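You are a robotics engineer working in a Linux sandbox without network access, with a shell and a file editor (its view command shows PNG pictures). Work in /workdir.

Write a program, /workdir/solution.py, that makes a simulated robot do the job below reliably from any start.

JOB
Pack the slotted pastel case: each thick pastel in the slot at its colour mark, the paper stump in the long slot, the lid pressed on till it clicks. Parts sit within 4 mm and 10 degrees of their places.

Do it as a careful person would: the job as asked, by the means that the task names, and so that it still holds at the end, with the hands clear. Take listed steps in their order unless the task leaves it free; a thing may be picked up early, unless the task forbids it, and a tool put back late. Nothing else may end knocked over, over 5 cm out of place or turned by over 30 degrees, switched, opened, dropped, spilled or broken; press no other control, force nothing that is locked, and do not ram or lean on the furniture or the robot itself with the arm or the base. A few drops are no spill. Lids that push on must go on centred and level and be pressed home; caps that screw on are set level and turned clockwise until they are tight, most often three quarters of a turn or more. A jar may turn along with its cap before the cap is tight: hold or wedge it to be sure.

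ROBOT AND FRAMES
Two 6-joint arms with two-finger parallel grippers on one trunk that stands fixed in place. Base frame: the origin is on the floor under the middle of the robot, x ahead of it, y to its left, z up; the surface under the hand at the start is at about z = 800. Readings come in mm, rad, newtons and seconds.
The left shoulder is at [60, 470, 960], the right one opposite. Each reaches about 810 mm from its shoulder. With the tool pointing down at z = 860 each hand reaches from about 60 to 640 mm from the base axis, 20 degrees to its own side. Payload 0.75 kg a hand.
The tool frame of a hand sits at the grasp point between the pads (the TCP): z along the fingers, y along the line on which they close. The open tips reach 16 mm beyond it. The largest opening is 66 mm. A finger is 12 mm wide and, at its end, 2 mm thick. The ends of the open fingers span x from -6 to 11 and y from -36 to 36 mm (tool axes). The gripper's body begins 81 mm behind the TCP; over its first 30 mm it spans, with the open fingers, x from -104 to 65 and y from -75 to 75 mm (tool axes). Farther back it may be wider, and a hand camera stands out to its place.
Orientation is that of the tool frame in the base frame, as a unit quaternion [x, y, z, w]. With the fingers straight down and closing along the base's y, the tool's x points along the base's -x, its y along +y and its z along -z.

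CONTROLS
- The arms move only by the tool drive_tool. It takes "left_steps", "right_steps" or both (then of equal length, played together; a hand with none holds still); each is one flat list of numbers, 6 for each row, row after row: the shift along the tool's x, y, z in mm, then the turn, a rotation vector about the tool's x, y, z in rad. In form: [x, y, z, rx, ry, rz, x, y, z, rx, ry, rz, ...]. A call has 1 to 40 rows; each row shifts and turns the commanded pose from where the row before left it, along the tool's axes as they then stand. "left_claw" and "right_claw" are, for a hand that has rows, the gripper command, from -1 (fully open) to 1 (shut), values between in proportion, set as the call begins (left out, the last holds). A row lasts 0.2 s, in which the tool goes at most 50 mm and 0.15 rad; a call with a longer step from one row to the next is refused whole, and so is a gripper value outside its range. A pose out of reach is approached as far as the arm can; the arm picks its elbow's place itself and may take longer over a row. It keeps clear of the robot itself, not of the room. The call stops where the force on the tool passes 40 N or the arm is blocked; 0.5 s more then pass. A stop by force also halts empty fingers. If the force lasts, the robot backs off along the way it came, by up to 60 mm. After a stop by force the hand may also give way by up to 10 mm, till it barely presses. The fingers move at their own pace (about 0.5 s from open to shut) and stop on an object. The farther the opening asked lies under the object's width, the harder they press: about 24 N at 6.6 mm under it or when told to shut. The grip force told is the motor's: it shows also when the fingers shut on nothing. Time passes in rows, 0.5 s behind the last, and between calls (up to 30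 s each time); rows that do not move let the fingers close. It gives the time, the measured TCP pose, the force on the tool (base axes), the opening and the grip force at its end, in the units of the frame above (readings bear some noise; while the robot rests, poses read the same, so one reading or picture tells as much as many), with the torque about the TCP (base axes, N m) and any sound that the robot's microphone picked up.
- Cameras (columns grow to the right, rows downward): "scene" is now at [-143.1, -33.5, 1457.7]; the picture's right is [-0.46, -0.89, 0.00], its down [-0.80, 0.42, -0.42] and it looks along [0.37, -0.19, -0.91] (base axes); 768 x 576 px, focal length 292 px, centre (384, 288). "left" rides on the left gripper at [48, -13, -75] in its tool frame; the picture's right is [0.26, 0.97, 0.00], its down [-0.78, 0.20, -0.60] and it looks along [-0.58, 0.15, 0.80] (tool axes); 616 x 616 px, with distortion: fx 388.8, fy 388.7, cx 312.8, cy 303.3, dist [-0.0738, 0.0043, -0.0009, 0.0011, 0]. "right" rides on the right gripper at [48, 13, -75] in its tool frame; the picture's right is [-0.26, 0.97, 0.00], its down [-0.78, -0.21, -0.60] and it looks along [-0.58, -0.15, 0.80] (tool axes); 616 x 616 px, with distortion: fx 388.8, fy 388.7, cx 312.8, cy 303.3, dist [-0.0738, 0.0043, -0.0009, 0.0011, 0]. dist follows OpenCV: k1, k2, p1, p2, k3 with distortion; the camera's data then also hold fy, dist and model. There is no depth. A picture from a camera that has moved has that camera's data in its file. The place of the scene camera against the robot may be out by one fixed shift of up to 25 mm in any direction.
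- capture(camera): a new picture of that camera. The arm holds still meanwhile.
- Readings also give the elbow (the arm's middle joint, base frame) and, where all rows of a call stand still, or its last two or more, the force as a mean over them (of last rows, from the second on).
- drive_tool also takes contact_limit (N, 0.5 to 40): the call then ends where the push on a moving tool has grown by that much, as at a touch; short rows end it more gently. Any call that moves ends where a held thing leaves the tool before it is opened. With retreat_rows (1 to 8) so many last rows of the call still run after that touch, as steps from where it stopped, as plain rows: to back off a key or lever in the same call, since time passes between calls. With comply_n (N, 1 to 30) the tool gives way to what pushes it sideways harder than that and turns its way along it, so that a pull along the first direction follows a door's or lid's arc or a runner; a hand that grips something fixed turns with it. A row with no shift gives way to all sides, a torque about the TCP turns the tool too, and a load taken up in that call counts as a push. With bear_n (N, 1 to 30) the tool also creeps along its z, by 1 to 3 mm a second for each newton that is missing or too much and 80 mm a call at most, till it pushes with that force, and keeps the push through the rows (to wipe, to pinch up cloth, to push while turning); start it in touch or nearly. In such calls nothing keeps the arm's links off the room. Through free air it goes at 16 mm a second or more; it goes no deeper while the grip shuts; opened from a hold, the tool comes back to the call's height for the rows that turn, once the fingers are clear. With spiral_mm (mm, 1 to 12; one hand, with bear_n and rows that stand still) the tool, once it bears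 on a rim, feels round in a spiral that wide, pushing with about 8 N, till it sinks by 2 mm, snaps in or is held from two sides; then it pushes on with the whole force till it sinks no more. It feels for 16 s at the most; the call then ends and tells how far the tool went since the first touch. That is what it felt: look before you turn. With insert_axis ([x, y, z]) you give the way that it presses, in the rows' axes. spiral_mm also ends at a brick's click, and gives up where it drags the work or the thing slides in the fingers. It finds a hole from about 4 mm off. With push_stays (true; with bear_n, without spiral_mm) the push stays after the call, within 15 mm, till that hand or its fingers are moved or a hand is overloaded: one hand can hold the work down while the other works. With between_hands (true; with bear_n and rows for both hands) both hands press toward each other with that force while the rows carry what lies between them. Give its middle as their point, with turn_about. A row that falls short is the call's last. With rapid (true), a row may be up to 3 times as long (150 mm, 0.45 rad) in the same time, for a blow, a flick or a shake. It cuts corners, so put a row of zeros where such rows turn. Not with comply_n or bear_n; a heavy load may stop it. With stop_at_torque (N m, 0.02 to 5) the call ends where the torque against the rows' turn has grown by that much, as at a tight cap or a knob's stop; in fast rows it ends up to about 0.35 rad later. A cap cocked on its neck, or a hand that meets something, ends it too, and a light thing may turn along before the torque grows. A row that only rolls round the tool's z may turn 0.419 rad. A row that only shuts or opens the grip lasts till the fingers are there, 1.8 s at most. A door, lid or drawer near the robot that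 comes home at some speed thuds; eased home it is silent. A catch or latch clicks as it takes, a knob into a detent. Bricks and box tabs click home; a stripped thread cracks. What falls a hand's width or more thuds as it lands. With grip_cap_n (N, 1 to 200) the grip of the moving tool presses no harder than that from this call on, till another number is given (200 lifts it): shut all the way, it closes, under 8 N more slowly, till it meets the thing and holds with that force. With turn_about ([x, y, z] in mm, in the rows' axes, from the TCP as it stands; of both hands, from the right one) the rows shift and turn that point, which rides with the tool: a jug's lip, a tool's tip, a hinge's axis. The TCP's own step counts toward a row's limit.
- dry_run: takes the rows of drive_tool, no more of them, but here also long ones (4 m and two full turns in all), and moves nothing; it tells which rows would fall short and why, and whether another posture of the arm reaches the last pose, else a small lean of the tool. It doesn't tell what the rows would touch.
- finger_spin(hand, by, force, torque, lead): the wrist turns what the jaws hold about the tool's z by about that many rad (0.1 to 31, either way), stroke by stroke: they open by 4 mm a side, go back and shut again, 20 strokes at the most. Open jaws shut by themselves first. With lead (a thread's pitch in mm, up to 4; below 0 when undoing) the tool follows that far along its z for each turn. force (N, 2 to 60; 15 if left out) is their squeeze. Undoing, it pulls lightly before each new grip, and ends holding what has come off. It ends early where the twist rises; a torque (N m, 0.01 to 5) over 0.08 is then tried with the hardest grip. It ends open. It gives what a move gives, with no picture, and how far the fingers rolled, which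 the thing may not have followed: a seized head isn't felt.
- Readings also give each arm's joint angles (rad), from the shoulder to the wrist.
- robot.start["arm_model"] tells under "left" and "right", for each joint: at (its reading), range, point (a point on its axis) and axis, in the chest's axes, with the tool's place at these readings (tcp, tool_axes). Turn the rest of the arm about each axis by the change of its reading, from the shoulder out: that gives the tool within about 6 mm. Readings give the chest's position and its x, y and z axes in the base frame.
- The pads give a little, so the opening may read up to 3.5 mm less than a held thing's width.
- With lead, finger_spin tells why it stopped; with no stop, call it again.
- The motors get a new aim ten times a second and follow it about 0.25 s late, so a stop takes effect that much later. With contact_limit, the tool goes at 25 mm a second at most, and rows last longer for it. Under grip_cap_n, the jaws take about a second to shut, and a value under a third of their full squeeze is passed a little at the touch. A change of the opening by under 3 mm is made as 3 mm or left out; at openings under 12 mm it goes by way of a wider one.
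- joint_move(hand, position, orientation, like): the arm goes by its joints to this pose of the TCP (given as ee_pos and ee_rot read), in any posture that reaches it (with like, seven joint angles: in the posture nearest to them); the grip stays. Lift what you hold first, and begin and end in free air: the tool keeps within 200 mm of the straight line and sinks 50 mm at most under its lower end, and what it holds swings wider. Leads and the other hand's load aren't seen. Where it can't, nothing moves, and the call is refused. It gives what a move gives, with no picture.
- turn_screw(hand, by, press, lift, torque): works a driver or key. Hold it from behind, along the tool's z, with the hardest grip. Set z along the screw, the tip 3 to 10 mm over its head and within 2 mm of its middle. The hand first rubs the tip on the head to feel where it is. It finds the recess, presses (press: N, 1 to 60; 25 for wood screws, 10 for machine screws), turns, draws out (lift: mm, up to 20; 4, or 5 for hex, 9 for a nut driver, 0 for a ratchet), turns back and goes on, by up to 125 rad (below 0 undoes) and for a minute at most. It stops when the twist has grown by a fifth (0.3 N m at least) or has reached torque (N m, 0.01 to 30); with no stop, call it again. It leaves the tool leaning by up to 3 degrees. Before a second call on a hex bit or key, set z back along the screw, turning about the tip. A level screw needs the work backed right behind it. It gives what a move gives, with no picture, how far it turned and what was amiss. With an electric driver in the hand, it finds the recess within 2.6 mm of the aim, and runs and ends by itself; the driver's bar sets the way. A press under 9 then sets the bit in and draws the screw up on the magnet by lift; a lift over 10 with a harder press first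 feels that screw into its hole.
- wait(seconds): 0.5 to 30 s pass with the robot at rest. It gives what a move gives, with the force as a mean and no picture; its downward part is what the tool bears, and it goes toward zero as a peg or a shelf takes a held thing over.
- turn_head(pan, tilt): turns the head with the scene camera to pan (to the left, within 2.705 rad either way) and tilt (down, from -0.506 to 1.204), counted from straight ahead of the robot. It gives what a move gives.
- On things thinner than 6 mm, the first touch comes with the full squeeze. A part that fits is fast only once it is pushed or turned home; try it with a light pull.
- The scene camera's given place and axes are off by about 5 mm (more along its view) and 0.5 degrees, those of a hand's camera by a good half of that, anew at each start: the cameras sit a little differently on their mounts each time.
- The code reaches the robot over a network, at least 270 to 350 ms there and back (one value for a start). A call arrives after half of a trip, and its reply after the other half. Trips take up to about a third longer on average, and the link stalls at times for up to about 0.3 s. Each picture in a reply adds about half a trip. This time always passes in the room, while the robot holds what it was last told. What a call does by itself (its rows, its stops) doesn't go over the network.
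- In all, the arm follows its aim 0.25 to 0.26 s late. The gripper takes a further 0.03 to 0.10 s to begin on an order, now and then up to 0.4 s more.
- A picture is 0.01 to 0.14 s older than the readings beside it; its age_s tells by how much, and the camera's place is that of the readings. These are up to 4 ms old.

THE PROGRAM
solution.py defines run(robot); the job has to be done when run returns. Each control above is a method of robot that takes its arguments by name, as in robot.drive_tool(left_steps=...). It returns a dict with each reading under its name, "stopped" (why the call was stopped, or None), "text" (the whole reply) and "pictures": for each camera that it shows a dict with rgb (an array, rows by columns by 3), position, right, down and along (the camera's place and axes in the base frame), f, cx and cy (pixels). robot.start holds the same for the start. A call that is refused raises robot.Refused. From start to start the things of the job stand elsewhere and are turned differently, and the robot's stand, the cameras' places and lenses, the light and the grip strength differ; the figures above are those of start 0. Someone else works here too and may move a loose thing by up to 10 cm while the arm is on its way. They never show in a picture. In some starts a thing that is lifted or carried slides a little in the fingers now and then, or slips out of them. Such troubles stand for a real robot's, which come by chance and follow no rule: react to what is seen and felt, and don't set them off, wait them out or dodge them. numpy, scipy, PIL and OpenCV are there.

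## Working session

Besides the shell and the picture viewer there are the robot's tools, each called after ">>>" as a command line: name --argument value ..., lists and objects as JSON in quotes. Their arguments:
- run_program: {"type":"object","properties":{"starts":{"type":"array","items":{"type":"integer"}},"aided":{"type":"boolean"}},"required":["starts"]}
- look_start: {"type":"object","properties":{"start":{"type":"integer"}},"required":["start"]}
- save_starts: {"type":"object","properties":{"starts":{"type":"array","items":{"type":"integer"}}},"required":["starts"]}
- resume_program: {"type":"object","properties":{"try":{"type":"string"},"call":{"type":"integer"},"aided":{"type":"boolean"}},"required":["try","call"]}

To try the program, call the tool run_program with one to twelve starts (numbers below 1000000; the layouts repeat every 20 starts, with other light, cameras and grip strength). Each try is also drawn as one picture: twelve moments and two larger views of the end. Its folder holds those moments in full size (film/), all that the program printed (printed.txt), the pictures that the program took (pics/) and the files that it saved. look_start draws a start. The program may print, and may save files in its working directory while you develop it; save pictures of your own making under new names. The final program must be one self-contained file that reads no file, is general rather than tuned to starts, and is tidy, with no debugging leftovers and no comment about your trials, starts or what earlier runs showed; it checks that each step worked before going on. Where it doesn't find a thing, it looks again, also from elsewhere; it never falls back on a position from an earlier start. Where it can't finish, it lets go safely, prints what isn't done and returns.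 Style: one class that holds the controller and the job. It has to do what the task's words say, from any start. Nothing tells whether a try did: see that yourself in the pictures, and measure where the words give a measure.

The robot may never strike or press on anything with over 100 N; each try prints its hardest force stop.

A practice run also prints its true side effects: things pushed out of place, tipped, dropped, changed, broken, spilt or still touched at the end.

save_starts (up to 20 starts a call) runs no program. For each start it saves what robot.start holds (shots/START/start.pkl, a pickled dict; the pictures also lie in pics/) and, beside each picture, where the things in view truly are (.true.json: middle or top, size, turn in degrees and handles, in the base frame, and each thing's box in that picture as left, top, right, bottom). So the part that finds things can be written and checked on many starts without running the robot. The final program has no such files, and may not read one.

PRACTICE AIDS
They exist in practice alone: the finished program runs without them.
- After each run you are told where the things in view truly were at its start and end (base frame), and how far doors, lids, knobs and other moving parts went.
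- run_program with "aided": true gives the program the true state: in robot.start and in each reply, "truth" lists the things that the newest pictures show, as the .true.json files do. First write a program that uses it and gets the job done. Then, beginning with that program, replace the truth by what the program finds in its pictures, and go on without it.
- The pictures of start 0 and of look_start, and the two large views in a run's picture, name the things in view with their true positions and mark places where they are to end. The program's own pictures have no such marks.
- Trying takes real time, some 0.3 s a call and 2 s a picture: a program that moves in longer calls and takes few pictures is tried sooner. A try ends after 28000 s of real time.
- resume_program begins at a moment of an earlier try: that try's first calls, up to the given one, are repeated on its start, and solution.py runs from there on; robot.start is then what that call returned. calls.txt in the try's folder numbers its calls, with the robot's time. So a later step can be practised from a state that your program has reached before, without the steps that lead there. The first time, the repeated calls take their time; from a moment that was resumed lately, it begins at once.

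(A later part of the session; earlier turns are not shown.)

>>> run_program --starts '[196,200,202,204,205,206,207,208,211,215,217,218]' --aided true

```text
start 196: the program ran to its end; ended at 1623 s after 935 calls; force stops 0; side effects: none; picture: runs/017_start196/film.png
truly, at the start (base frame, mm): slotted pastel case middle [534.0, -44.0, 810.0], turned -83.0 degrees; thick cream pastel middle [470.0, 204.0, 814.0], turned 2.0 degrees; thick yellow pastel middle [600.0, 314.0, 808.0], turned 90.0 degrees; thick pink pastel middle [544.0, 207.0, 814.0], turned 2.0 degrees; thick orange pastel middle [466.0, 360.0, 814.0], turned 2.0 degrees; thick red pastel middle [467.0, 321.0, 814.0], turned 2.0 degrees; thick brown pastel middle [469.0, 243.0, 814.0], turned 2.0 degrees; thick white pastel middle [541.0, 285.0, 814.0], turned 2.0 degrees; thick grey pastel middle [541.0, 324.0, 814.0], turned 2.0 degrees; thick teal pastel middle [468.0, 282.0, 814.0], turned 2.0 degrees; thick blue pastel middle [471.0, 165.0, 814.0], turned 2.0 degrees; thick purple pastel middle [543.0, 245.0, 814.0], turned 2.0 degrees; thick black pastel middle [545.0, 168.0, 814.0], turned 2.0 degrees; thick paper stump middle [501.0, 402.0, 814.0], turned 2.0 degrees; pastel case lid middle [547.0, -356.0, 821.0], turned -92.0 degrees; ribbed sorting board middle [505.0, 283.0, 805.0], turned -88.0 degrees
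truly, at the end (base frame, mm): slotted pastel case middle [536.0, -45.0, 810.0], turned -84.0 degrees; pastel case lid middle [536.0, -45.0, 838.0], turned -84.0 degrees; ribbed sorting board middle [504.0, 286.0, 805.0], turned -88.0 degrees; cream pastel middle [688.0, -274.0, 807.0], turned -52.0 degrees
Setback: the teal pastel could not be brought over its place.
The case is packed and shut.
cpu 186 pics 225 clock 1623

start 200: the program ran to its end; ended at 1168 s after 671 calls; force stops 1, the hardest at 40 N; side effects: none; picture: runs/017_start200/film.png
truly, at the start (base frame, mm): slotted pastel case middle [388.0, -211.0, 810.0], turned -90.0 degrees; thick cream pastel middle [321.0, 39.0, 814.0], turned -6.0 degrees; thick yellow pastel middle [412.0, 186.0, 814.0], turned -6.0 degrees; thick pink pastel middle [395.0, 31.0, 814.0], turned -6.0 degrees; thick orange pastel middle [339.0, 194.0, 814.0], turned -6.0 degrees; thick red pastel middle [334.0, 155.0, 814.0], turned -6.0 degrees; thick brown pastel middle [326.0, 78.0, 814.0], turned -6.0 degrees; thick white pastel middle [403.0, 109.0, 814.0], turned -6.0 degrees; thick grey pastel middle [421.0, 147.0, 814.0], turned 177.0 degrees; thick teal pastel middle [330.0, 117.0, 814.0], turned -6.0 degrees; thick blue pastel middle [317.0, 0.0, 814.0], turned -6.0 degrees; thick purple pastel middle [399.0, 70.0, 814.0], turned -6.0 degrees; thick black pastel middle [390.0, -8.0, 814.0], turned -6.0 degrees; thick paper stump middle [380.0, 231.0, 814.0], turned -6.0 degrees; pastel case lid middle [355.0, -507.0, 821.0], turned -87.0 degrees; ribbed sorting board middle [367.0, 113.0, 805.0], turned -96.0 degrees
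truly, at the end (base frame, mm): slotted pastel case middle [388.0, -212.0, 810.0], turned -90.0 degrees; pastel case lid middle [388.0, -212.0, 838.0], turned -90.0 degrees; ribbed sorting board middle [367.0, 108.0, 805.0], turned -97.0 degrees; cream pastel middle [538.0, -424.0, 807.0], turned -52.0 degrees; oak moulding sample middle [530.0, -145.0, 805.0], turned 108.0 degrees; blank pastel card middle [605.0, 245.0, 803.0], turned -88.0 degrees; walnut moulding sample middle [576.0, -149.0, 805.0], turned 108.0 degrees; sunset painting middle [631.0, -402.0, 808.0], turned -63.0 degrees; microfibre cloth middle [630.0, 473.0, 811.0], its own corners [[548.0, 551.0, 803.0], [546.0, 541.0, 809.0], [534.0, 535.0, 812.0], [555.0, 552.0, 820.0]], 27% lying open; sanding block middle [622.0, -154.0, 810.0], turned -89.0 degrees; blending stump middle [575.0, 21.0, 805.0], turned -6.0 degrees; fixative pump middle [670.0, 75.0, 996.0], slid to -0.0 (shut 0.0, open 6.0); fixative bottle middle [670.0, 75.0, 890.0], turned -90.0 degrees; pencil middle [590.0, -5.0, 804.0], turned 3.0 degrees
truly, parts that move: fixative pump slides from 0 (shut) to 6 (open) mm: -0 at the start, -0 to -0 on the way, -0 at the end
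!! 160 stopped in row 1 (right hand): the force on the tool passed its limit at 40 N (the readings are from after the
The case is packed and shut.
cpu 115 pics 160 clock 1168

start 202: the program ran to its end; ended at 1515 s after 890 calls; force stops 0; side effects: none; picture: runs/017_start202/film.png
truly, at the start (base frame, mm): slotted pastel case middle [338.0, -163.0, 810.0], turned -87.0 degrees; thick cream pastel middle [314.0, 97.0, 814.0], turned 6.0 degrees; thick yellow pastel middle [369.0, 260.0, 814.0], turned 7.0 degrees; thick pink pastel middle [445.0, 60.0, 811.0], turned -41.0 degrees; thick orange pastel middle [296.0, 252.0, 814.0], turned 7.0 degrees; thick red pastel middle [300.0, 213.0, 814.0], turned 7.0 degrees; thick brown pastel middle [309.0, 135.0, 814.0], turned 7.0 degrees; thick white pastel middle [378.0, 183.0, 814.0], turned 7.0 degrees; thick grey pastel middle [374.0, 221.0, 814.0], turned 7.0 degrees; thick teal pastel middle [304.0, 174.0, 814.0], turned 7.0 degrees; thick blue pastel middle [318.0, 58.0, 814.0], turned 7.0 degrees; thick purple pastel middle [383.0, 144.0, 814.0], turned 7.0 degrees; thick black pastel middle [346.0, 11.0, 808.0], turned 172.0 degrees; thick paper stump middle [328.0, 297.0, 814.0], turned 7.0 degrees; pastel case lid middle [338.0, -458.0, 821.0], turned -92.0 degrees; ribbed sorting board middle [341.0, 178.0, 805.0], turned -83.0 degrees
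truly, at the end (base frame, mm): slotted pastel case middle [338.0, -163.0, 810.0], turned -87.0 degrees; thick cream pastel middle [294.0, -59.0, 817.0], turned 2.0 degrees; thick yellow pastel middle [294.0, -94.0, 817.0], turned 5.0 degrees; thick pink pastel middle [298.0, -129.0, 817.0], turned 2.0 degrees; thick orange pastel middle [299.0, -166.0, 817.0], turned 3.0 degrees; thick red pastel middle [301.0, -199.0, 817.0], turned 1.0 degrees; thick brown pastel middle [303.0, -237.0, 817.0], turned 3.0 degrees; pastel case lid middle [338.0, -163.0, 838.0], turned -87.0 degrees; ribbed sorting board middle [340.0, 179.0, 805.0], turned -85.0 degrees; cream pastel middle [538.0, -374.0, 807.0], turned -52.0 degrees; graphite stick middle [521.0, -141.0, 803.0], turned 122.0 degrees; blank pastel card middle [605.0, 295.0, 803.0], turned -88.0 degrees; oak moulding sample middle [530.0, -95.0, 805.0], turned 108.0 degrees; sunset painting middle [631.0, -352.0, 808.0], turned -63.0 degrees; walnut moulding sample middle [576.0, -99.0, 805.0], turned 108.0 degrees; microfibre cloth middle [630.0, 523.0, 811.0], its own corners [[548.0, 601.0, 803.0], [546.0, 591.0, 809.0], [534.0, 585.0, 812.0], [555.0, 602.0, 820.0]], 27% lying open
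The case is packed and shut.
cpu 134 pics 196 clock 1514

start 204: the program ran to its end; ended at 1407 s after 814 calls; force stops 0; side effects: none; picture: runs/017_start204/film.png
truly, at the start (base frame, mm): slotted pastel case middle [462.0, -161.0, 810.0], turned -97.0 degrees; thick cream pastel middle [392.0, 91.0, 814.0], turned -7.0 degrees; thick yellow pastel middle [484.0, 238.0, 814.0], turned -7.0 degrees; thick pink pastel middle [466.0, 83.0, 814.0], turned -7.0 degrees; thick orange pastel middle [411.0, 246.0, 814.0], turned -7.0 degrees; thick red pastel middle [406.0, 207.0, 814.0], turned -7.0 degrees; thick brown pastel middle [397.0, 130.0, 814.0], turned -7.0 degrees; thick white pastel middle [474.0, 160.0, 814.0], turned -7.0 degrees; thick grey pastel middle [523.0, 196.0, 813.0], turned -3.0 degrees; thick teal pastel middle [401.0, 169.0, 814.0], turned -7.0 degrees; thick blue pastel middle [366.0, -6.0, 808.0], turned 157.0 degrees; thick purple pastel middle [470.0, 121.0, 814.0], turned -7.0 degrees; thick black pastel middle [484.0, -17.0, 808.0], turned 173.0 degrees; thick paper stump middle [452.0, 283.0, 814.0], turned -7.0 degrees; pastel case lid middle [468.0, -468.0, 821.0], turned -88.0 degrees; ribbed sorting board middle [438.0, 165.0, 805.0], turned -97.0 degrees
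truly, at the end (base frame, mm): slotted pastel case middle [462.0, -161.0, 810.0], turned -97.0 degrees; thick cream pastel middle [436.0, -49.0, 817.0], turned -7.0 degrees; thick yellow pastel middle [431.0, -83.0, 817.0], turned -6.0 degrees; thick pink pastel middle [428.0, -120.0, 817.0], turned -8.0 degrees; thick orange pastel middle [423.0, -156.0, 817.0], turned -7.0 degrees; thick red pastel middle [419.0, -194.0, 817.0], turned -7.0 degrees; thick brown pastel middle [413.0, -227.0, 818.0], turned -2.0 degrees; pastel case lid middle [462.0, -161.0, 838.0], turned -97.0 degrees; ribbed sorting board middle [439.0, 160.0, 805.0], turned -97.0 degrees; cream pastel middle [638.0, -374.0, 807.0], turned -52.0 degrees; blank pastel card middle [705.0, 295.0, 803.0], turned -88.0 degrees; oak moulding sample middle [630.0, -95.0, 805.0], turned 108.0 degrees; sunset painting middle [731.0, -352.0, 808.0], turned -63.0 degrees
!! 113 stopped in row 2 (left hand): the held thing left the tool; the commanded pose is now the measured one
The case is packed and shut.
cpu 126 pics 185 clock 1407

start 205: the program ran to its end; ended at 1364 s after 769 calls; force stops 0; side effects: none; picture: runs/017_start205/film.png
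truly, at the start (base frame, mm): slotted pastel case middle [356.0, -194.0, 810.0], turned -95.0 degrees; thick cream pastel middle [316.0, 57.0, 814.0], turned 0.0 degrees; thick yellow pastel middle [390.0, 213.0, 814.0], turned 0.0 degrees; thick pink pastel middle [390.0, 57.0, 814.0], turned 0.0 degrees; thick orange pastel middle [316.0, 213.0, 814.0], turned 0.0 degrees; thick red pastel middle [316.0, 174.0, 814.0], turned 0.0 degrees; thick brown pastel middle [316.0, 96.0, 814.0], turned 0.0 degrees; thick white pastel middle [449.0, 143.0, 808.0], turned 82.0 degrees; thick grey pastel middle [390.0, 174.0, 814.0], turned 0.0 degrees; thick teal pastel middle [316.0, 135.0, 814.0], turned 0.0 degrees; thick blue pastel middle [330.0, -38.0, 808.0], turned 180.0 degrees; thick purple pastel middle [390.0, 96.0, 814.0], turned 0.0 degrees; thick black pastel middle [390.0, 18.0, 814.0], turned 0.0 degrees; thick paper stump middle [353.0, 254.0, 814.0], turned 0.0 degrees; pastel case lid middle [387.0, -520.0, 821.0], turned -96.0 degrees; ribbed sorting board middle [353.0, 135.0, 805.0], turned -90.0 degrees
truly, at the end (base frame, mm): slotted pastel case middle [356.0, -194.0, 810.0], turned -95.0 degrees; thick cream pastel middle [326.0, -81.0, 817.0], turned -4.0 degrees; thick yellow pastel middle [323.0, -119.0, 817.0], turned -5.0 degrees; thick pink pastel middle [321.0, -154.0, 817.0], turned -5.0 degrees; thick orange pastel middle [316.0, -191.0, 817.0], turned -6.0 degrees; thick red pastel middle [314.0, -225.0, 817.0], turned -5.0 degrees; thick brown pastel middle [309.0, -262.0, 818.0], turned -5.0 degrees; pastel case lid middle [356.0, -194.0, 838.0], turned -95.0 degrees; ribbed sorting board middle [354.0, 134.0, 805.0], turned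 -90.0 degrees; cream pastel middle [538.0, -424.0, 807.0], turned -52.0 degrees; graphite stick middle [521.0, -191.0, 803.0], turned 122.0 degrees; oak moulding sample middle [530.0, -145.0, 805.0], turned 108.0 degrees; blank pastel card middle [605.0, 245.0, 803.0], turned -88.0 degrees; walnut moulding sample middle [576.0, -149.0, 805.0], turned 108.0 degrees; sunset painting middle [631.0, -402.0, 808.0], turned -63.0 degrees; microfibre cloth middle [630.0, 473.0, 811.0], its own corners [[548.0, 551.0, 803.0], [546.0, 541.0, 809.0], [534.0, 535.0, 812.0], [555.0, 552.0, 820.0]], 27% lying open
The case is packed and shut.
cpu 134 pics 195 clock 1364

start 206: the program ran to its end; ended at 1240 s after 737 calls; force stops 0; side effects: none; picture: runs/017_start206/film.png
truly, at the start (base frame, mm): slotted pastel case middle [365.0, -163.0, 810.0], turned -89.0 degrees; thick cream pastel middle [323.0, 88.0, 814.0], turned 2.0 degrees; thick yellow pastel middle [390.0, 247.0, 814.0], turned 2.0 degrees; thick pink pastel middle [396.0, 91.0, 814.0], turned 2.0 degrees; thick orange pastel middle [316.0, 244.0, 814.0], turned 2.0 degrees; thick red pastel middle [318.0, 205.0, 814.0], turned 2.0 degrees; thick brown pastel middle [321.0, 127.0, 814.0], turned 2.0 degrees; thick white pastel middle [393.0, 169.0, 814.0], turned 2.0 degrees; thick grey pastel middle [392.0, 208.0, 814.0], turned 2.0 degrees; thick teal pastel middle [319.0, 166.0, 814.0], turned 2.0 degrees; thick blue pastel middle [309.0, -12.0, 808.0], turned 162.0 degrees; thick purple pastel middle [395.0, 130.0, 814.0], turned 2.0 degrees; thick black pastel middle [398.0, 52.0, 814.0], turned 2.0 degrees; thick paper stump middle [351.0, 286.0, 814.0], turned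 2.0 degrees; pastel case lid middle [389.0, -463.0, 821.0], turned -96.0 degrees; ribbed sorting board middle [356.0, 167.0, 805.0], turned -88.0 degrees
truly, at the end (base frame, mm): slotted pastel case middle [365.0, -163.0, 810.0], turned -89.0 degrees; thick cream pastel middle [323.0, -56.0, 817.0], turned 1.0 degrees; thick yellow pastel middle [325.0, -91.0, 817.0], turned 0.0 degrees; thick pink pastel middle [324.0, -129.0, 817.0], turned 2.0 degrees; thick orange pastel middle [325.0, -163.0, 817.0], turned -3.0 degrees; thick red pastel middle [327.0, -201.0, 817.0], turned 1.0 degrees; thick brown pastel middle [328.0, -236.0, 818.0], turned 6.0 degrees; pastel case lid middle [365.0, -163.0, 838.0], turned -89.0 degrees; ribbed sorting board middle [356.0, 160.0, 805.0], turned -88.0 degrees; cream pastel middle [538.0, -374.0, 807.0], turned -52.0 degrees; blank pastel card middle [605.0, 295.0, 803.0], turned -88.0 degrees; oak moulding sample middle [530.0, -95.0, 805.0], turned 108.0 degrees; sunset painting middle [631.0, -352.0, 808.0], turned -63.0 degrees; walnut moulding sample middle [576.0, -99.0, 805.0], turned 108.0 degrees; blending stump middle [575.0, 71.0, 805.0], turned -6.0 degrees; microfibre cloth middle [630.0, 523.0, 811.0], its own corners [[548.0, 601.0, 803.0], [546.0, 590.0, 809.0], [534.0, 584.0, 812.0], [555.0, 602.0, 820.0]], 27% lying open
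The case is packed and shut.
cpu 124 pics 178 clock 1239

start 207: the program ran to its end; ended at 1395 s after 790 calls; force stops 0; side effects: none; picture: runs/017_start207/film.png
truly, at the start (base frame, mm): slotted pastel case middle [443.0, -49.0, 810.0], turned -88.0 degrees; thick cream pastel middle [349.0, 203.0, 814.0], turned -6.0 degrees; thick yellow pastel middle [438.0, 351.0, 814.0], turned -6.0 degrees; thick pink pastel middle [418.0, 115.0, 808.0], turned 179.0 degrees; thick orange pastel middle [364.0, 358.0, 814.0], turned -6.0 degrees; thick red pastel middle [360.0, 319.0, 814.0], turned -6.0 degrees; thick brown pastel middle [352.0, 242.0, 814.0], turned -6.0 degrees; thick white pastel middle [430.0, 274.0, 814.0], turned -6.0 degrees; thick grey pastel middle [434.0, 312.0, 814.0], turned -6.0 degrees; thick teal pastel middle [356.0, 281.0, 814.0], turned -6.0 degrees; thick blue pastel middle [345.0, 164.0, 814.0], turned -6.0 degrees; thick purple pastel middle [426.0, 235.0, 814.0], turned -6.0 degrees; thick black pastel middle [418.0, 157.0, 814.0], turned -6.0 degrees; thick paper stump middle [405.0, 396.0, 814.0], turned -6.0 degrees; pastel case lid middle [417.0, -361.0, 821.0], turned 91.0 degrees; ribbed sorting board middle [393.0, 277.0, 805.0], turned -96.0 degrees
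truly, at the end (base frame, mm): slotted pastel case middle [443.0, -49.0, 810.0], turned -88.0 degrees; pastel case lid middle [443.0, -49.0, 838.0], turned 92.0 degrees; ribbed sorting board middle [394.0, 277.0, 805.0], turned -96.0 degrees; cream pastel middle [588.0, -274.0, 807.0], turned -52.0 degrees; blank pastel card middle [655.0, 395.0, 803.0], turned -88.0 degrees; blending stump middle [625.0, 171.0, 805.0], turned -6.0 degrees; pencil middle [640.0, 145.0, 804.0], turned 3.0 degrees; sunset painting middle [681.0, -252.0, 808.0], turned -63.0 degrees; fixative pump middle [720.0, 225.0, 996.0], slid to -0.0 (shut 0.0, open 6.0); fixative bottle middle [720.0, 225.0, 890.0], turned -90.0 degrees; terracotta pastel middle [722.0, -432.0, 811.0], turned -92.0 degrees; brown pastel middle [713.0, -472.0, 813.0], turned -119.0 degrees; oak moulding sample middle [580.0, 5.0, 805.0], turned 108.0 degrees
truly, parts that move: fixative pump slides from 0 (shut) to 6 (open) mm: -0 at the start, -0 to -0 on the way, -0 at the end
Setback: the brown pastel does not seem to lie in its slot.
The case is packed and shut.
cpu 155 pics 202 clock 1395

start 208: the program ran to its end; ended at 1309 s after 735 calls; force stops 0; side effects: none; picture: runs/017_start208/film.png
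truly, at the start (base frame, mm): slotted pastel case middle [327.0, -83.0, 810.0], turned -88.0 degrees; thick cream pastel middle [317.0, 147.0, 814.0], turned 6.0 degrees; thick yellow pastel middle [374.0, 310.0, 814.0], turned 6.0 degrees; thick pink pastel middle [391.0, 155.0, 814.0], turned 6.0 degrees; thick orange pastel middle [301.0, 302.0, 814.0], turned 6.0 degrees; thick red pastel middle [305.0, 263.0, 814.0], turned 6.0 degrees; thick brown pastel middle [313.0, 186.0, 814.0], turned 6.0 degrees; thick white pastel middle [382.0, 233.0, 814.0], turned 6.0 degrees; thick grey pastel middle [378.0, 272.0, 814.0], turned 6.0 degrees; thick teal pastel middle [309.0, 225.0, 814.0], turned 6.0 degrees; thick blue pastel middle [321.0, 108.0, 814.0], turned 6.0 degrees; thick purple pastel middle [387.0, 194.0, 814.0], turned 6.0 degrees; thick black pastel middle [395.0, 116.0, 814.0], turned 6.0 degrees; thick paper stump middle [333.0, 347.0, 814.0], turned 6.0 degrees; pastel case lid middle [369.0, -398.0, 821.0], turned -103.0 degrees; ribbed sorting board middle [346.0, 229.0, 805.0], turned -84.0 degrees
truly, at the end (base frame, mm): slotted pastel case middle [327.0, -83.0, 810.0], turned -88.0 degrees; thick brown pastel middle [288.0, -157.0, 818.0], turned 5.0 degrees; pastel case lid middle [327.0, -83.0, 838.0], turned -88.0 degrees; ribbed sorting board middle [346.0, 223.0, 805.0], turned -87.0 degrees; cream pastel middle [538.0, -324.0, 807.0], turned -52.0 degrees; blank pastel card middle [605.0, 345.0, 803.0], turned -88.0 degrees; graphite stick middle [521.0, -91.0, 803.0], turned 122.0 degrees; sunset painting middle [631.0, -302.0, 808.0], turned -63.0 degrees; blending stump middle [575.0, 121.0, 805.0], turned -6.0 degrees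; oak moulding sample middle [530.0, -45.0, 805.0], turned 108.0 degrees; fixative pump middle [670.0, 175.0, 996.0], slid to -0.0 (shut 0.0, open 6.0); pencil middle [590.0, 95.0, 804.0], turned 3.0 degrees; fixative bottle middle [670.0, 175.0, 890.0], turned -90.0 degrees; walnut moulding sample middle [576.0, -49.0, 805.0], turned 108.0 degrees; terracotta pastel middle [671.0, -482.0, 811.0], turned -92.0 degrees; microfibre cloth middle [630.0, 573.0, 811.0], its own corners [[548.0, 651.0, 803.0], [546.0, 640.0, 809.0], [534.0, 634.0, 812.0], [555.0, 652.0, 820.0]], 27% lying open
truly, parts that move: fixative pump slides from 0 (shut) to 6 (open) mm: -0 at the start, -0 to -0 on the way, -0 at the end
The case is packed and shut.
cpu 129 pics 174 clock 1309

start 211: the program ran to its end; ended at 2170 s after 1182 calls; force stops 0; side effects: none; picture: runs/017_start211/film.png
truly, at the start (base frame, mm): slotted pastel case middle [488.0, -161.0, 810.0], turned -98.0 degrees; thick cream pastel middle [393.0, 102.0, 814.0], turned 0.0 degrees; thick yellow pastel middle [466.0, 258.0, 814.0], turned 0.0 degrees; thick pink pastel middle [467.0, 102.0, 814.0], turned 0.0 degrees; thick orange pastel middle [392.0, 258.0, 814.0], turned 0.0 degrees; thick red pastel middle [392.0, 219.0, 814.0], turned 0.0 degrees; thick brown pastel middle [393.0, 141.0, 814.0], turned 0.0 degrees; thick white pastel middle [466.0, 180.0, 814.0], turned 0.0 degrees; thick grey pastel middle [466.0, 219.0, 814.0], turned 0.0 degrees; thick teal pastel middle [392.0, 180.0, 814.0], turned 0.0 degrees; thick blue pastel middle [393.0, 63.0, 814.0], turned 0.0 degrees; thick purple pastel middle [467.0, 141.0, 814.0], turned 0.0 degrees; thick black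 pastel middle [489.0, 31.0, 808.0], turned 178.0 degrees; thick paper stump middle [429.0, 299.0, 814.0], turned 0.0 degrees; pastel case lid middle [490.0, -460.0, 821.0], turned -90.0 degrees; ribbed sorting board middle [429.0, 180.0, 805.0], turned -90.0 degrees
truly, at the end (base frame, mm): slotted pastel case middle [488.0, -162.0, 810.0], turned -98.0 degrees; thick cream pastel middle [464.0, -49.0, 817.0], turned -11.0 degrees; thick yellow pastel middle [458.0, -85.0, 817.0], turned -9.0 degrees; thick pink pastel middle [453.0, -121.0, 817.0], turned -7.0 degrees; thick orange pastel middle [450.0, -153.0, 818.0], turned -8.0 degrees; thick red pastel middle [443.0, -192.0, 818.0], turned -8.0 degrees; thick brown pastel middle [438.0, -226.0, 818.0], turned -3.0 degrees; pastel case lid middle [488.0, -162.0, 838.0], turned -98.0 degrees; ribbed sorting board middle [430.0, 177.0, 805.0], turned -90.0 degrees; cream pastel middle [638.0, -374.0, 807.0], turned -52.0 degrees; graphite stick middle [621.0, -141.0, 803.0], turned 122.0 degrees; blank pastel card middle [705.0, 295.0, 803.0], turned -88.0 degrees; oak moulding sample middle [630.0, -95.0, 805.0], turned 108.0 degrees; sunset painting middle [731.0, -352.0, 808.0], turned -63.0 degrees
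Setback: the black pastel is not where it was.
Setback: the black pastel is not where it was.
Setback: the black pastel is not where it was.
Setback: the black pastel is not where it was.
Setback: the black pastel is not where it was.
Setback: the black pastel is not where it was.
The case is packed and shut.
cpu 393 pics 349 clock 2170

start 215: the program ran to its end; ended at 1256 s after 704 calls; force stops 0; side effects: none; picture: runs/017_start215/film.png
truly, at the start (base frame, mm): slotted pastel case middle [368.0, -94.0, 810.0], turned 104.0 degrees; thick cream pastel middle [350.0, 155.0, 814.0], turned 6.0 degrees; thick yellow pastel middle [409.0, 317.0, 814.0], turned 6.0 degrees; thick pink pastel middle [424.0, 162.0, 814.0], turned 6.0 degrees; thick orange pastel middle [335.0, 310.0, 814.0], turned 6.0 degrees; thick red pastel middle [339.0, 271.0, 814.0], turned 6.0 degrees; thick brown pastel middle [346.0, 194.0, 814.0], turned 6.0 degrees; thick white pastel middle [416.0, 240.0, 814.0], turned 6.0 degrees; thick grey pastel middle [412.0, 278.0, 814.0], turned 6.0 degrees; thick teal pastel middle [271.0, 243.0, 808.0], turned -80.0 degrees; thick blue pastel middle [354.0, 116.0, 814.0], turned 6.0 degrees; thick purple pastel middle [420.0, 201.0, 814.0], turned 6.0 degrees; thick black pastel middle [427.0, 123.0, 814.0], turned 6.0 degrees; thick paper stump middle [368.0, 354.0, 814.0], turned 6.0 degrees; pastel case lid middle [334.0, -410.0, 821.0], turned 97.0 degrees; graphite stick middle [521.0, -91.0, 803.0], turned 122.0 degrees
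truly, at the end (base frame, mm): slotted pastel case middle [368.0, -94.0, 810.0], turned 104.0 degrees; pastel case lid middle [368.0, -94.0, 838.0], turned 104.0 degrees; ribbed sorting board middle [381.0, 236.0, 805.0], turned -85.0 degrees; cream pastel middle [538.0, -324.0, 807.0], turned -52.0 degrees; blank pastel card middle [605.0, 345.0, 803.0], turned -88.0 degrees; graphite stick middle [521.0, -91.0, 803.0], turned 122.0 degrees; sunset painting middle [631.0, -302.0, 808.0], turned -63.0 degrees; blending stump middle [575.0, 121.0, 805.0], turned -6.0 degrees; fixative pump middle [670.0, 175.0, 996.0], slid to -0.0 (shut 0.0, open 6.0); pencil middle [590.0, 95.0, 804.0], turned 3.0 degrees; oak moulding sample middle [530.0, -45.0, 805.0], turned 108.0 degrees; fixative bottle middle [670.0, 175.0, 890.0], turned -90.0 degrees; walnut moulding sample middle [576.0, -49.0, 805.0], turned 108.0 degrees; terracotta pastel middle [672.0, -482.0, 811.0], turned -92.0 degrees; brown pastel middle [663.0, -522.0, 813.0], turned -119.0 degrees; microfibre cloth middle [630.0, 573.0, 811.0], its own corners [[548.0, 651.0, 803.0], [546.0, 641.0, 809.0], [534.0, 635.0, 812.0], [555.0, 652.0, 820.0]], 27% lying open
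truly, parts that move: fixative pump slides from 0 (shut) to 6 (open) mm: -0 at the start, -0 to -0 on the way, -0 at the end
!! 121 stopped in row 2 (left hand): the held thing left the tool; the commanded pose is now the measured one
The case is packed and shut.
cpu 118 pics 167 clock 1256

start 217: the program ran to its end; ended at 1237 s after 727 calls; force stops 0; side effects: none; picture: runs/017_start217/film.png
truly, at the start (base frame, mm): slotted pastel case middle [372.0, -154.0, 810.0], turned -98.0 degrees; thick cream pastel middle [303.0, 83.0, 814.0], turned -5.0 degrees; thick yellow pastel middle [391.0, 231.0, 814.0], turned -5.0 degrees; thick pink pastel middle [376.0, 76.0, 814.0], turned -5.0 degrees; thick orange pastel middle [317.0, 238.0, 814.0], turned -5.0 degrees; thick red pastel middle [313.0, 199.0, 814.0], turned -5.0 degrees; thick brown pastel middle [306.0, 122.0, 814.0], turned -5.0 degrees; thick white pastel middle [383.0, 154.0, 814.0], turned -5.0 degrees; thick grey pastel middle [387.0, 193.0, 814.0], turned -5.0 degrees; thick teal pastel middle [309.0, 161.0, 814.0], turned -5.0 degrees; thick blue pastel middle [299.0, 44.0, 814.0], turned -5.0 degrees; thick purple pastel middle [380.0, 115.0, 814.0], turned -5.0 degrees; thick black pastel middle [419.0, 28.0, 812.0], turned -30.0 degrees; thick paper stump middle [357.0, 276.0, 814.0], turned -5.0 degrees; pastel case lid middle [389.0, -460.0, 821.0], turned -93.0 degrees; ribbed sorting board middle [346.0, 157.0, 805.0], turned -95.0 degrees
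truly, at the end (base frame, mm): slotted pastel case middle [373.0, -153.0, 810.0], turned -98.0 degrees; thick cream pastel middle [349.0, -41.0, 817.0], turned -7.0 degrees; thick yellow pastel middle [344.0, -77.0, 817.0], turned -9.0 degrees; thick pink pastel middle [339.0, -113.0, 817.0], turned -8.0 degrees; thick orange pastel middle [335.0, -145.0, 817.0], turned -8.0 degrees; thick red pastel middle [327.0, -185.0, 818.0], turned -6.0 degrees; thick brown pastel middle [322.0, -217.0, 818.0], turned -6.0 degrees; pastel case lid middle [373.0, -153.0, 838.0], turned -98.0 degrees; ribbed sorting board middle [347.0, 154.0, 805.0], turned -95.0 degrees; cream pastel middle [538.0, -374.0, 807.0], turned -52.0 degrees; blank pastel card middle [605.0, 295.0, 803.0], turned -88.0 degrees; sunset painting middle [631.0, -352.0, 808.0], turned -63.0 degrees; oak moulding sample middle [530.0, -95.0, 805.0], turned 108.0 degrees; walnut moulding sample middle [576.0, -99.0, 805.0], turned 108.0 degrees; blending stump middle [575.0, 71.0, 805.0], turned -6.0 degrees; microfibre cloth middle [630.0, 523.0, 811.0], its own corners [[548.0, 601.0, 803.0], [546.0, 590.0, 809.0], [534.0, 584.0, 812.0], [555.0, 602.0, 820.0]], 27% lying open
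The case is packed and shut.
cpu 125 pics 174 clock 1237

start 218: the program ran to its end; ended at 1358 s after 782 calls; force stops 0; side effects: none; picture: runs/017_start218/film.png
truly, at the start (base frame, mm): slotted pastel case middle [469.0, -210.0, 810.0], turned -87.0 degrees; thick cream pastel middle [441.0, 43.0, 814.0], turned 12.0 degrees; thick yellow pastel middle [482.0, 210.0, 814.0], turned 12.0 degrees; thick pink pastel middle [513.0, 58.0, 814.0], turned 12.0 degrees; thick orange pastel middle [409.0, 196.0, 814.0], turned 12.0 degrees; thick red pastel middle [417.0, 157.0, 814.0], turned 12.0 degrees; thick brown pastel middle [433.0, 81.0, 814.0], turned 12.0 degrees; thick white pastel middle [497.0, 134.0, 814.0], turned 12.0 degrees; thick grey pastel middle [490.0, 172.0, 814.0], turned 12.0 degrees; thick teal pastel middle [425.0, 119.0, 814.0], turned 12.0 degrees; thick blue pastel middle [449.0, 5.0, 814.0], turned 12.0 degrees; thick purple pastel middle [506.0, 96.0, 814.0], turned 12.0 degrees; thick black pastel middle [541.0, -26.0, 808.0], turned 23.0 degrees; thick paper stump middle [437.0, 243.0, 814.0], turned 12.0 degrees; pastel case lid middle [463.0, -513.0, 821.0], turned -92.0 degrees; ribbed sorting board middle [461.0, 127.0, 805.0], turned -78.0 degrees
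truly, at the end (base frame, mm): slotted pastel case middle [469.0, -210.0, 810.0], turned -87.0 degrees; pastel case lid middle [469.0, -210.0, 838.0], turned -87.0 degrees; ribbed sorting board middle [460.0, 128.0, 805.0], turned -79.0 degrees; cream pastel middle [638.0, -424.0, 807.0], turned -52.0 degrees; oak moulding sample middle [630.0, -145.0, 805.0], turned 108.0 degrees; blank pastel card middle [705.0, 245.0, 803.0], turned -88.0 degrees; walnut moulding sample middle [676.0, -149.0, 805.0], turned 108.0 degrees
The case is packed and shut.
cpu 122 pics 182 clock 1358
```

```bash
cd /workdir && cat t51.py; OMP_NUM_THREADS=1 timeout 500 python t51.py $(ls -d runs/017_* | sed 's#runs/##') 2>&1 | cut -c1-220
```

```text
from rp import *
import sys
for name in sys.argv[1:]:
    try: r=Run(name)
    except Exception as e: print(name,'--'); continue
    es=[e for e in r.log if e['truth'] and len([x for x in e['rods'] if x.get('packed')])>=12 or (e['truth'] and e['tag'] and e['tag'][0]=='inspect')]
    if not es: print(name,'no truth'); continue
    e=es[-1]; b=truth_of(e,'case'); yaw=np.radians(b['yaw'])
    if np.cos(yaw-e['state'][26])<0: yaw+=np.pi
    M=invert(pose(turn(yaw*Z),[*b['centre'][:2],800]))
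    print(name,' '.join(f"{n[:2]}{(apply(M,truth_of(e,n)['centre'])-SLOTS[n][1])[1]:+.1f}/{truth_of(e,n)['centre'][2]-817:.0f}" for n in NAMES))
    print('   ',truth_of(e,STUMP))
017_start196 wh-2.4/0 gr-0.1/0 te-0.2/0 bl-1.9/0 pu+1.7/0 bl-2.4/0 cr-1.1/0 ye-2.7/0 pi+0.4/0 or+0.7/0 re-0.1/1 br+1.4/0 st+1.8/0
    {'name': 'thick paper stump', 'centre': [547.0, -152.0, 817.0], 'size': [128.0, 16.0, 16.0], 'yaw': 6.0, 'tilt': 135, 'foot_top_z': [805.0, 828.0]}
017_start200 wh-2.0/0 gr+0.0/0 te+0.0/0 bl-1.0/0 pu+0.0/0 bl+1.0/0 cr+1.0/0 ye+1.0/0 pi-1.0/0 or+2.0/0 re+0.0/0 br+1.0/1 st+0.0/0
    {'name': 'thick paper stump', 'centre': [388.0, -318.0, 817.0], 'size': [128.0, 16.0, 16.0], 'yaw': 0.0, 'tilt': 135, 'foot_top_z': [805.0, 828.0]}
017_start202 wh+0.6/0 gr+2.9/0 te-0.2/0 bl+0.9/0 pu+1.2/0 bl+1.2/0 cr+1.5/0 ye-0.3/0 pi+0.8/0 or+0.9/0 re+1.2/0 br+0.2/0 st+0.4/0
    {'name': 'thick paper stump', 'centre': [344.0, -270.0, 817.0], 'size': [128.0, 16.0, 16.0], 'yaw': 3.0, 'tilt': 135, 'foot_top_z': [805.0, 828.0]}
017_start204 wh-1.8/0 gr-1.5/0 te+0.3/1 bl+0.2/0 pu+0.7/0 bl-1.0/0 cr+0.5/0 ye-0.3/0 pi+1.3/0 or+0.7/0 re+1.3/0 br-0.6/1 st+0.1/0
    {'name': 'thick paper stump', 'centre': [449.0, -268.0, 817.0], 'size': [128.0, 16.0, 16.0], 'yaw': -7.0, 'tilt': 135, 'foot_top_z': [805.0, 828.0]}
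017_start205 wh+0.7/0 gr+1.0/0 te+0.1/0 bl+0.3/0 pu+1.3/0 bl-0.5/0 cr+0.3/0 ye+0.6/0 pi+1.6/0 or-0.1/0 re+0.9/0 br-0.9/1 st-0.7/0
    {'name': 'thick paper stump', 'centre': [346.0, -300.0, 817.0], 'size': [128.0, 16.0, 16.0], 'yaw': -5.0, 'tilt': 135, 'foot_top_z': [805.0, 828.0]}
017_start206 wh+0.9/0 gr-0.7/0 te-2.4/0 bl+2.0/0 pu-1.6/1 bl+0.8/0 cr-0.1/0 ye+1.3/0 pi-0.4/0 or-0.0/0 re+1.3/0 br+1.7/1 st+1.1/0
    {'name': 'thick paper stump', 'centre': [368.0, -270.0, 817.0], 'size': [128.0, 16.0, 16.0], 'yaw': 1.0, 'tilt': 135, 'foot_top_z': [805.0, 828.0]}
017_start207 wh-0.2/0 gr+0.6/0 te+0.4/0 bl-1.0/0 pu+0.8/0 bl+0.5/0 cr-2.3/0 ye+1.5/0 pi-0.8/0 or+2.0/0 re+1.6/1 br-0.5/1 st+1.3/0
    {'name': 'thick paper stump', 'centre': [448.0, -156.0, 817.0], 'size': [128.0, 16.0, 16.0], 'yaw': 2.0, 'tilt': 135, 'foot_top_z': [805.0, 828.0]}
017_start208 wh-1.2/0 gr+0.5/0 te+0.3/0 bl-1.0/0 pu+1.8/0 bl-0.5/0 cr-1.2/0 ye-1.6/0 pi+1.2/0 or-1.0/0 re+0.7/0 br-1.6/1 st+0.3/0
    {'name': 'thick paper stump', 'centre': [331.0, -190.0, 817.0], 'size': [128.0, 16.0, 16.0], 'yaw': 2.0, 'tilt': 135, 'foot_top_z': [805.0, 828.0]}
017_start211 wh-1.9/0 gr+0.2/0 te-0.0/0 bl-1.8/0 pu+1.4/0 bl-0.7/0 cr+0.5/0 ye-1.4/0 pi-0.4/0 or+1.1/1 re-0.4/1 br-0.6/1 st-0.1/0
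    {'name': 'thick paper stump', 'centre': [473.0, -268.0, 817.0], 'size': [128.0, 16.0, 16.0], 'yaw': -8.0, 'tilt': 135, 'foot_top_z': [805.0, 828.0]}
017_start215 wh-0.0/0 gr+0.9/0 te-0.0/0 bl-0.2/0 pu+0.3/0 bl-0.2/0 cr+1.6/0 ye+1.1/0 pi+0.2/0 or-1.0/0 re+1.7/0 br+1.0/0 st+1.0/0
    {'name': 'thick paper stump', 'centre': [341.0, 10.0, 817.0], 'size': [128.0, 16.0, 16.0], 'yaw': 13.0, 'tilt': 15, 'foot_top_z': [807.0, 827.0]}
017_start217 wh-0.7/0 gr+1.3/0 te-0.0/0 bl+2.1/0 pu+0.8/0 bl+0.0/0 cr+0.6/0 ye+0.7/0 pi+1.8/0 or+1.3/0 re-0.1/1 br-0.6/1 st+0.9/0
    {'name': 'thick paper stump', 'centre': [358.0, -260.0, 817.0], 'size': [128.0, 16.0, 16.0], 'yaw': -8.0, 'tilt': 135, 'foot_top_z': [805.0, 828.0]}
017_start218 wh-0.3/0 gr+1.0/0 te-0.9/0 bl-0.0/0 pu+1.1/1 bl-0.6/0 cr+0.5/0 ye+0.7/0 pi+0.8/0 or-0.0/0 re+1.2/0 br-0.8/1 st+0.3/0
    {'name': 'thick paper stump', 'centre': [475.0, -318.0, 817.0], 'size': [128.0, 16.0, 16.0], 'yaw': 3.0, 'tilt': 135, 'foot_top_z': [805.0, 828.0]}
```

```bash
cd /workdir && cut -c1-200 runs/017_start211/events.txt | head -80; for s in 196 207; do echo == $s; grep -B5 -A3 recover runs/017_start$s/events.txt | cut -c1-200; done
```

```text
[33 t138] examine black [486.5  33.5 805.2] 0.28 -> 0.32 3.6 [45. 30. 35. 26.] [-140.    2.  -16. -109.]
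[33 t138] stock 13 [('stump', 0.5, 2.7), ('black', 0.34, 0.7)] 0
[33 t138] transfer white case lr lift 2.5 7.5 pitch 0 28
[45 t221] slot doubt white [4.0, -0.8] True
[45 t221] transfer grey case lr lift 2.5 6.1 pitch 0 10
[54 t309] transfer teal case lr lift 2.5 6.1 pitch 0 10
[63 t398] transfer blue case lr lift 2.5 5.2 pitch 0 0
[75 t489] slot doubt blue [0.7, -1.2] True
[75 t489] transfer purple case lr lift 2.5 5.2 pitch 0 0
[84 t561] transfer black case rr lift 5.8 6.1 pitch 10 10
[84 t561] by ends black
[85 t580] fingers left 0 45.3 lr lift 2.5 5.2 pitch 0 0
[87 t604] aim black None
[88 t606] aim black None
[89 t608] aim black None
[90 t610] aim black None
[90 t610] recover 46.4 66.0
[98 t637] offsets whi+2.5 gre+0.2 tea+0.2 blu-1.8 pur+1.2
[108 t709] examine black [464.1 139.  810.7] 0.36 -> 0.36 4.0 [36. 50. 51. 52.] [-66.  -0. -32. -41.]
[108 t709] stock 13 [] 5
[108 t709] transfer black case lr lift 2.5 5.2 pitch 0 0
[109 t713] aim black None
[110 t715] aim black None
[111 t717] aim black None
[112 t719] aim black None
[112 t719] recover 46.0 66.0
[120 t746] offsets whi+2.0 gre+0.0 tea-0.2 blu-1.8 pur+1.0
[130 t818] examine black [463.8 139.8 810.1] 0.36 -> 0.36 4.1 [37. 48. 52. 51.] [-67.   0. -32. -42.]
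[130 t818] stock 13 [('stump', 0.51, 3.1)] 5
[130 t818] transfer black case lr lift 2.5 5.2 pitch 0 0
[131 t822] aim black None
[132 t824] aim black None
[133 t826] aim black None
[134 t828] aim black None
[134 t828] recover 46.1 66.0
[142 t855] offsets whi+2.0 gre+0.2 tea+0.2 blu-1.5 pur+1.2
[152 t928] examine black [463.7 139.3 811.3] 0.36 -> 0.36 4.0 [42. 51. 53. 52.] [-67.  -1. -33. -42.]
[152 t928] stock 13 [('stump', 0.49, 3.2)] 5
[152 t928] transfer black case lr lift 2.5 5.2 pitch 0 0
[153 t931] aim black None
[154 t933] aim black None
[155 t935] aim black None
[156 t937] aim black None
[156 t937] recover 47.2 66.0
[164 t964] offsets whi+2.0 gre+0.2 tea+0.0 blu-1.8 pur+1.2
[174 t1035] examine black [463.8 139.3 810.9] 0.36 -> 0.36 4.1 [37. 43. 51. 51.] [-68.  -0. -32. -43.]
[174 t1035] stock 13 [('stump', 0.5, 2.6)] 5
[174 t1035] transfer black case lr lift 2.5 5.2 pitch 0 0
[175 t1039] aim black None
[176 t1041] aim black None
[177 t1043] aim black None
[178 t1045] aim black None
[178 t1045] recover 46.0 66.0
[186 t1072] offsets whi+2.0 gre+0.0 tea-0.2 blu-1.5 pur+1.0
[196 t1134] examine black [463.7 140.  810.4] 0.36 -> 0.36 3.9 [35. 49. 51. 50.] [-66.  -0. -33. -41.]
[196 t1134] stock 13 [] 5
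[196 t1134] transfer black case lr lift 2.5 5.2 pitch 0 0
[197 t1138] aim black None
[198 t1140] aim black None
[199 t1142] aim black None
[200 t1144] aim black None
[200 t1144] recover 46.0 66.0
[208 t1171] offsets whi+2.0 gre+0.2 tea+0.0 blu-1.8 pur+1.2
[218 t1231] examine black [463.8 139.8 810.8] 0.36 -> 0.36 4.0 [36. 51. 52. 52.] [-67.   0. -33. -42.]
[218 t1231] stock 13 [] 5
[218 t1231] transfer black case lr lift 2.5 5.2 pitch 0 0
[220 t1237] aim black None
[227 t1310] transfer cream case lr lift 2.5 6.1 pitch 0 10
[236 t1397] transfer yellow case lr lift 2.5 5.2 pitch 0 0
[248 t1491] slot doubt yellow [4.1, -2.7] True
[248 t1491] transfer pink case lr lift 2.5 5.2 pitch 0 0
[257 t1567] transfer orange case lr lift 2.5 5.2 pitch 0 0
[269 t1660] slot doubt orange [0.4, 0.2] True
[269 t1660] transfer red case lr lift 2.5 5.2 pitch 0 0
[278 t1738] transfer brown case lr lift 2.5 5.2 pitch 0 0
[287 t1822] transfer stump case lr lift 2.5 5.2 pitch 0 0
[289 t1830] aim stump 5
[312 t1940] slot doubt orange [0.5, 0.1] True
[315 t1950] slot doubt red [0.7, 0.2] True
[315 t1950] offsets whi+2.5 gre+0.8 tea+0.5 blu-1.2 pur+1.5 bla+3.0 cre+1.0 yel-0.5 pin+0.2 ora+0.5 red-1.8 bro-0.5 stu+0.0
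== 196
[33 t137] transfer white case ll lift 3.4 9.3 pitch 10 10
[39 t189] transfer grey case ll lift 4.8 9.2 pitch 28 28
[39 t189] by ends grey
[40 t204] fingers left 0 45.3 ll lift 4.8 9.2 pitch 28 28
[47 t270] transfer teal case lr lift 2.5 8.4 pitch 0 41
[54 t334] recover 30.1 15.2
[65 t380] slot doubt teal [-1.2, -0.7] True
[65 t380] offsets whi+3.8 gre+0.2 tea+0.5
[75 t448] examine black [544.8 168.9 810.7] 0.36 -> 0.36 4.1 [47. 45. 51. 52.] [-57.   2. -19. -31.]
== 207
[110 t696] slot doubt pink [2.3, -0.4] True
[110 t696] transfer orange case lr lift 2.5 5.2 pitch 0 0
[119 t770] transfer red case lr lift 2.5 5.2 pitch 0 0
[128 t834] transfer brown case lr lift 2.5 5.2 pitch 0 0
[140 t919] slot doubt brown [1.5, 1.8] False
[140 t919] recover 29.8 66.0
[151 t962] slot doubt yellow [0.4, -1.6] True
[154 t975] slot doubt brown [-0.2, 1.4] True
[154 t975] offsets whi+2.5 gre+1.5 tea-1.5 blu+2.8 pur+0.5 bla+1.8 cre-0.5 yel+1.8 pin+2.5 ora+1.8 red+1.5 bro+3.5
```

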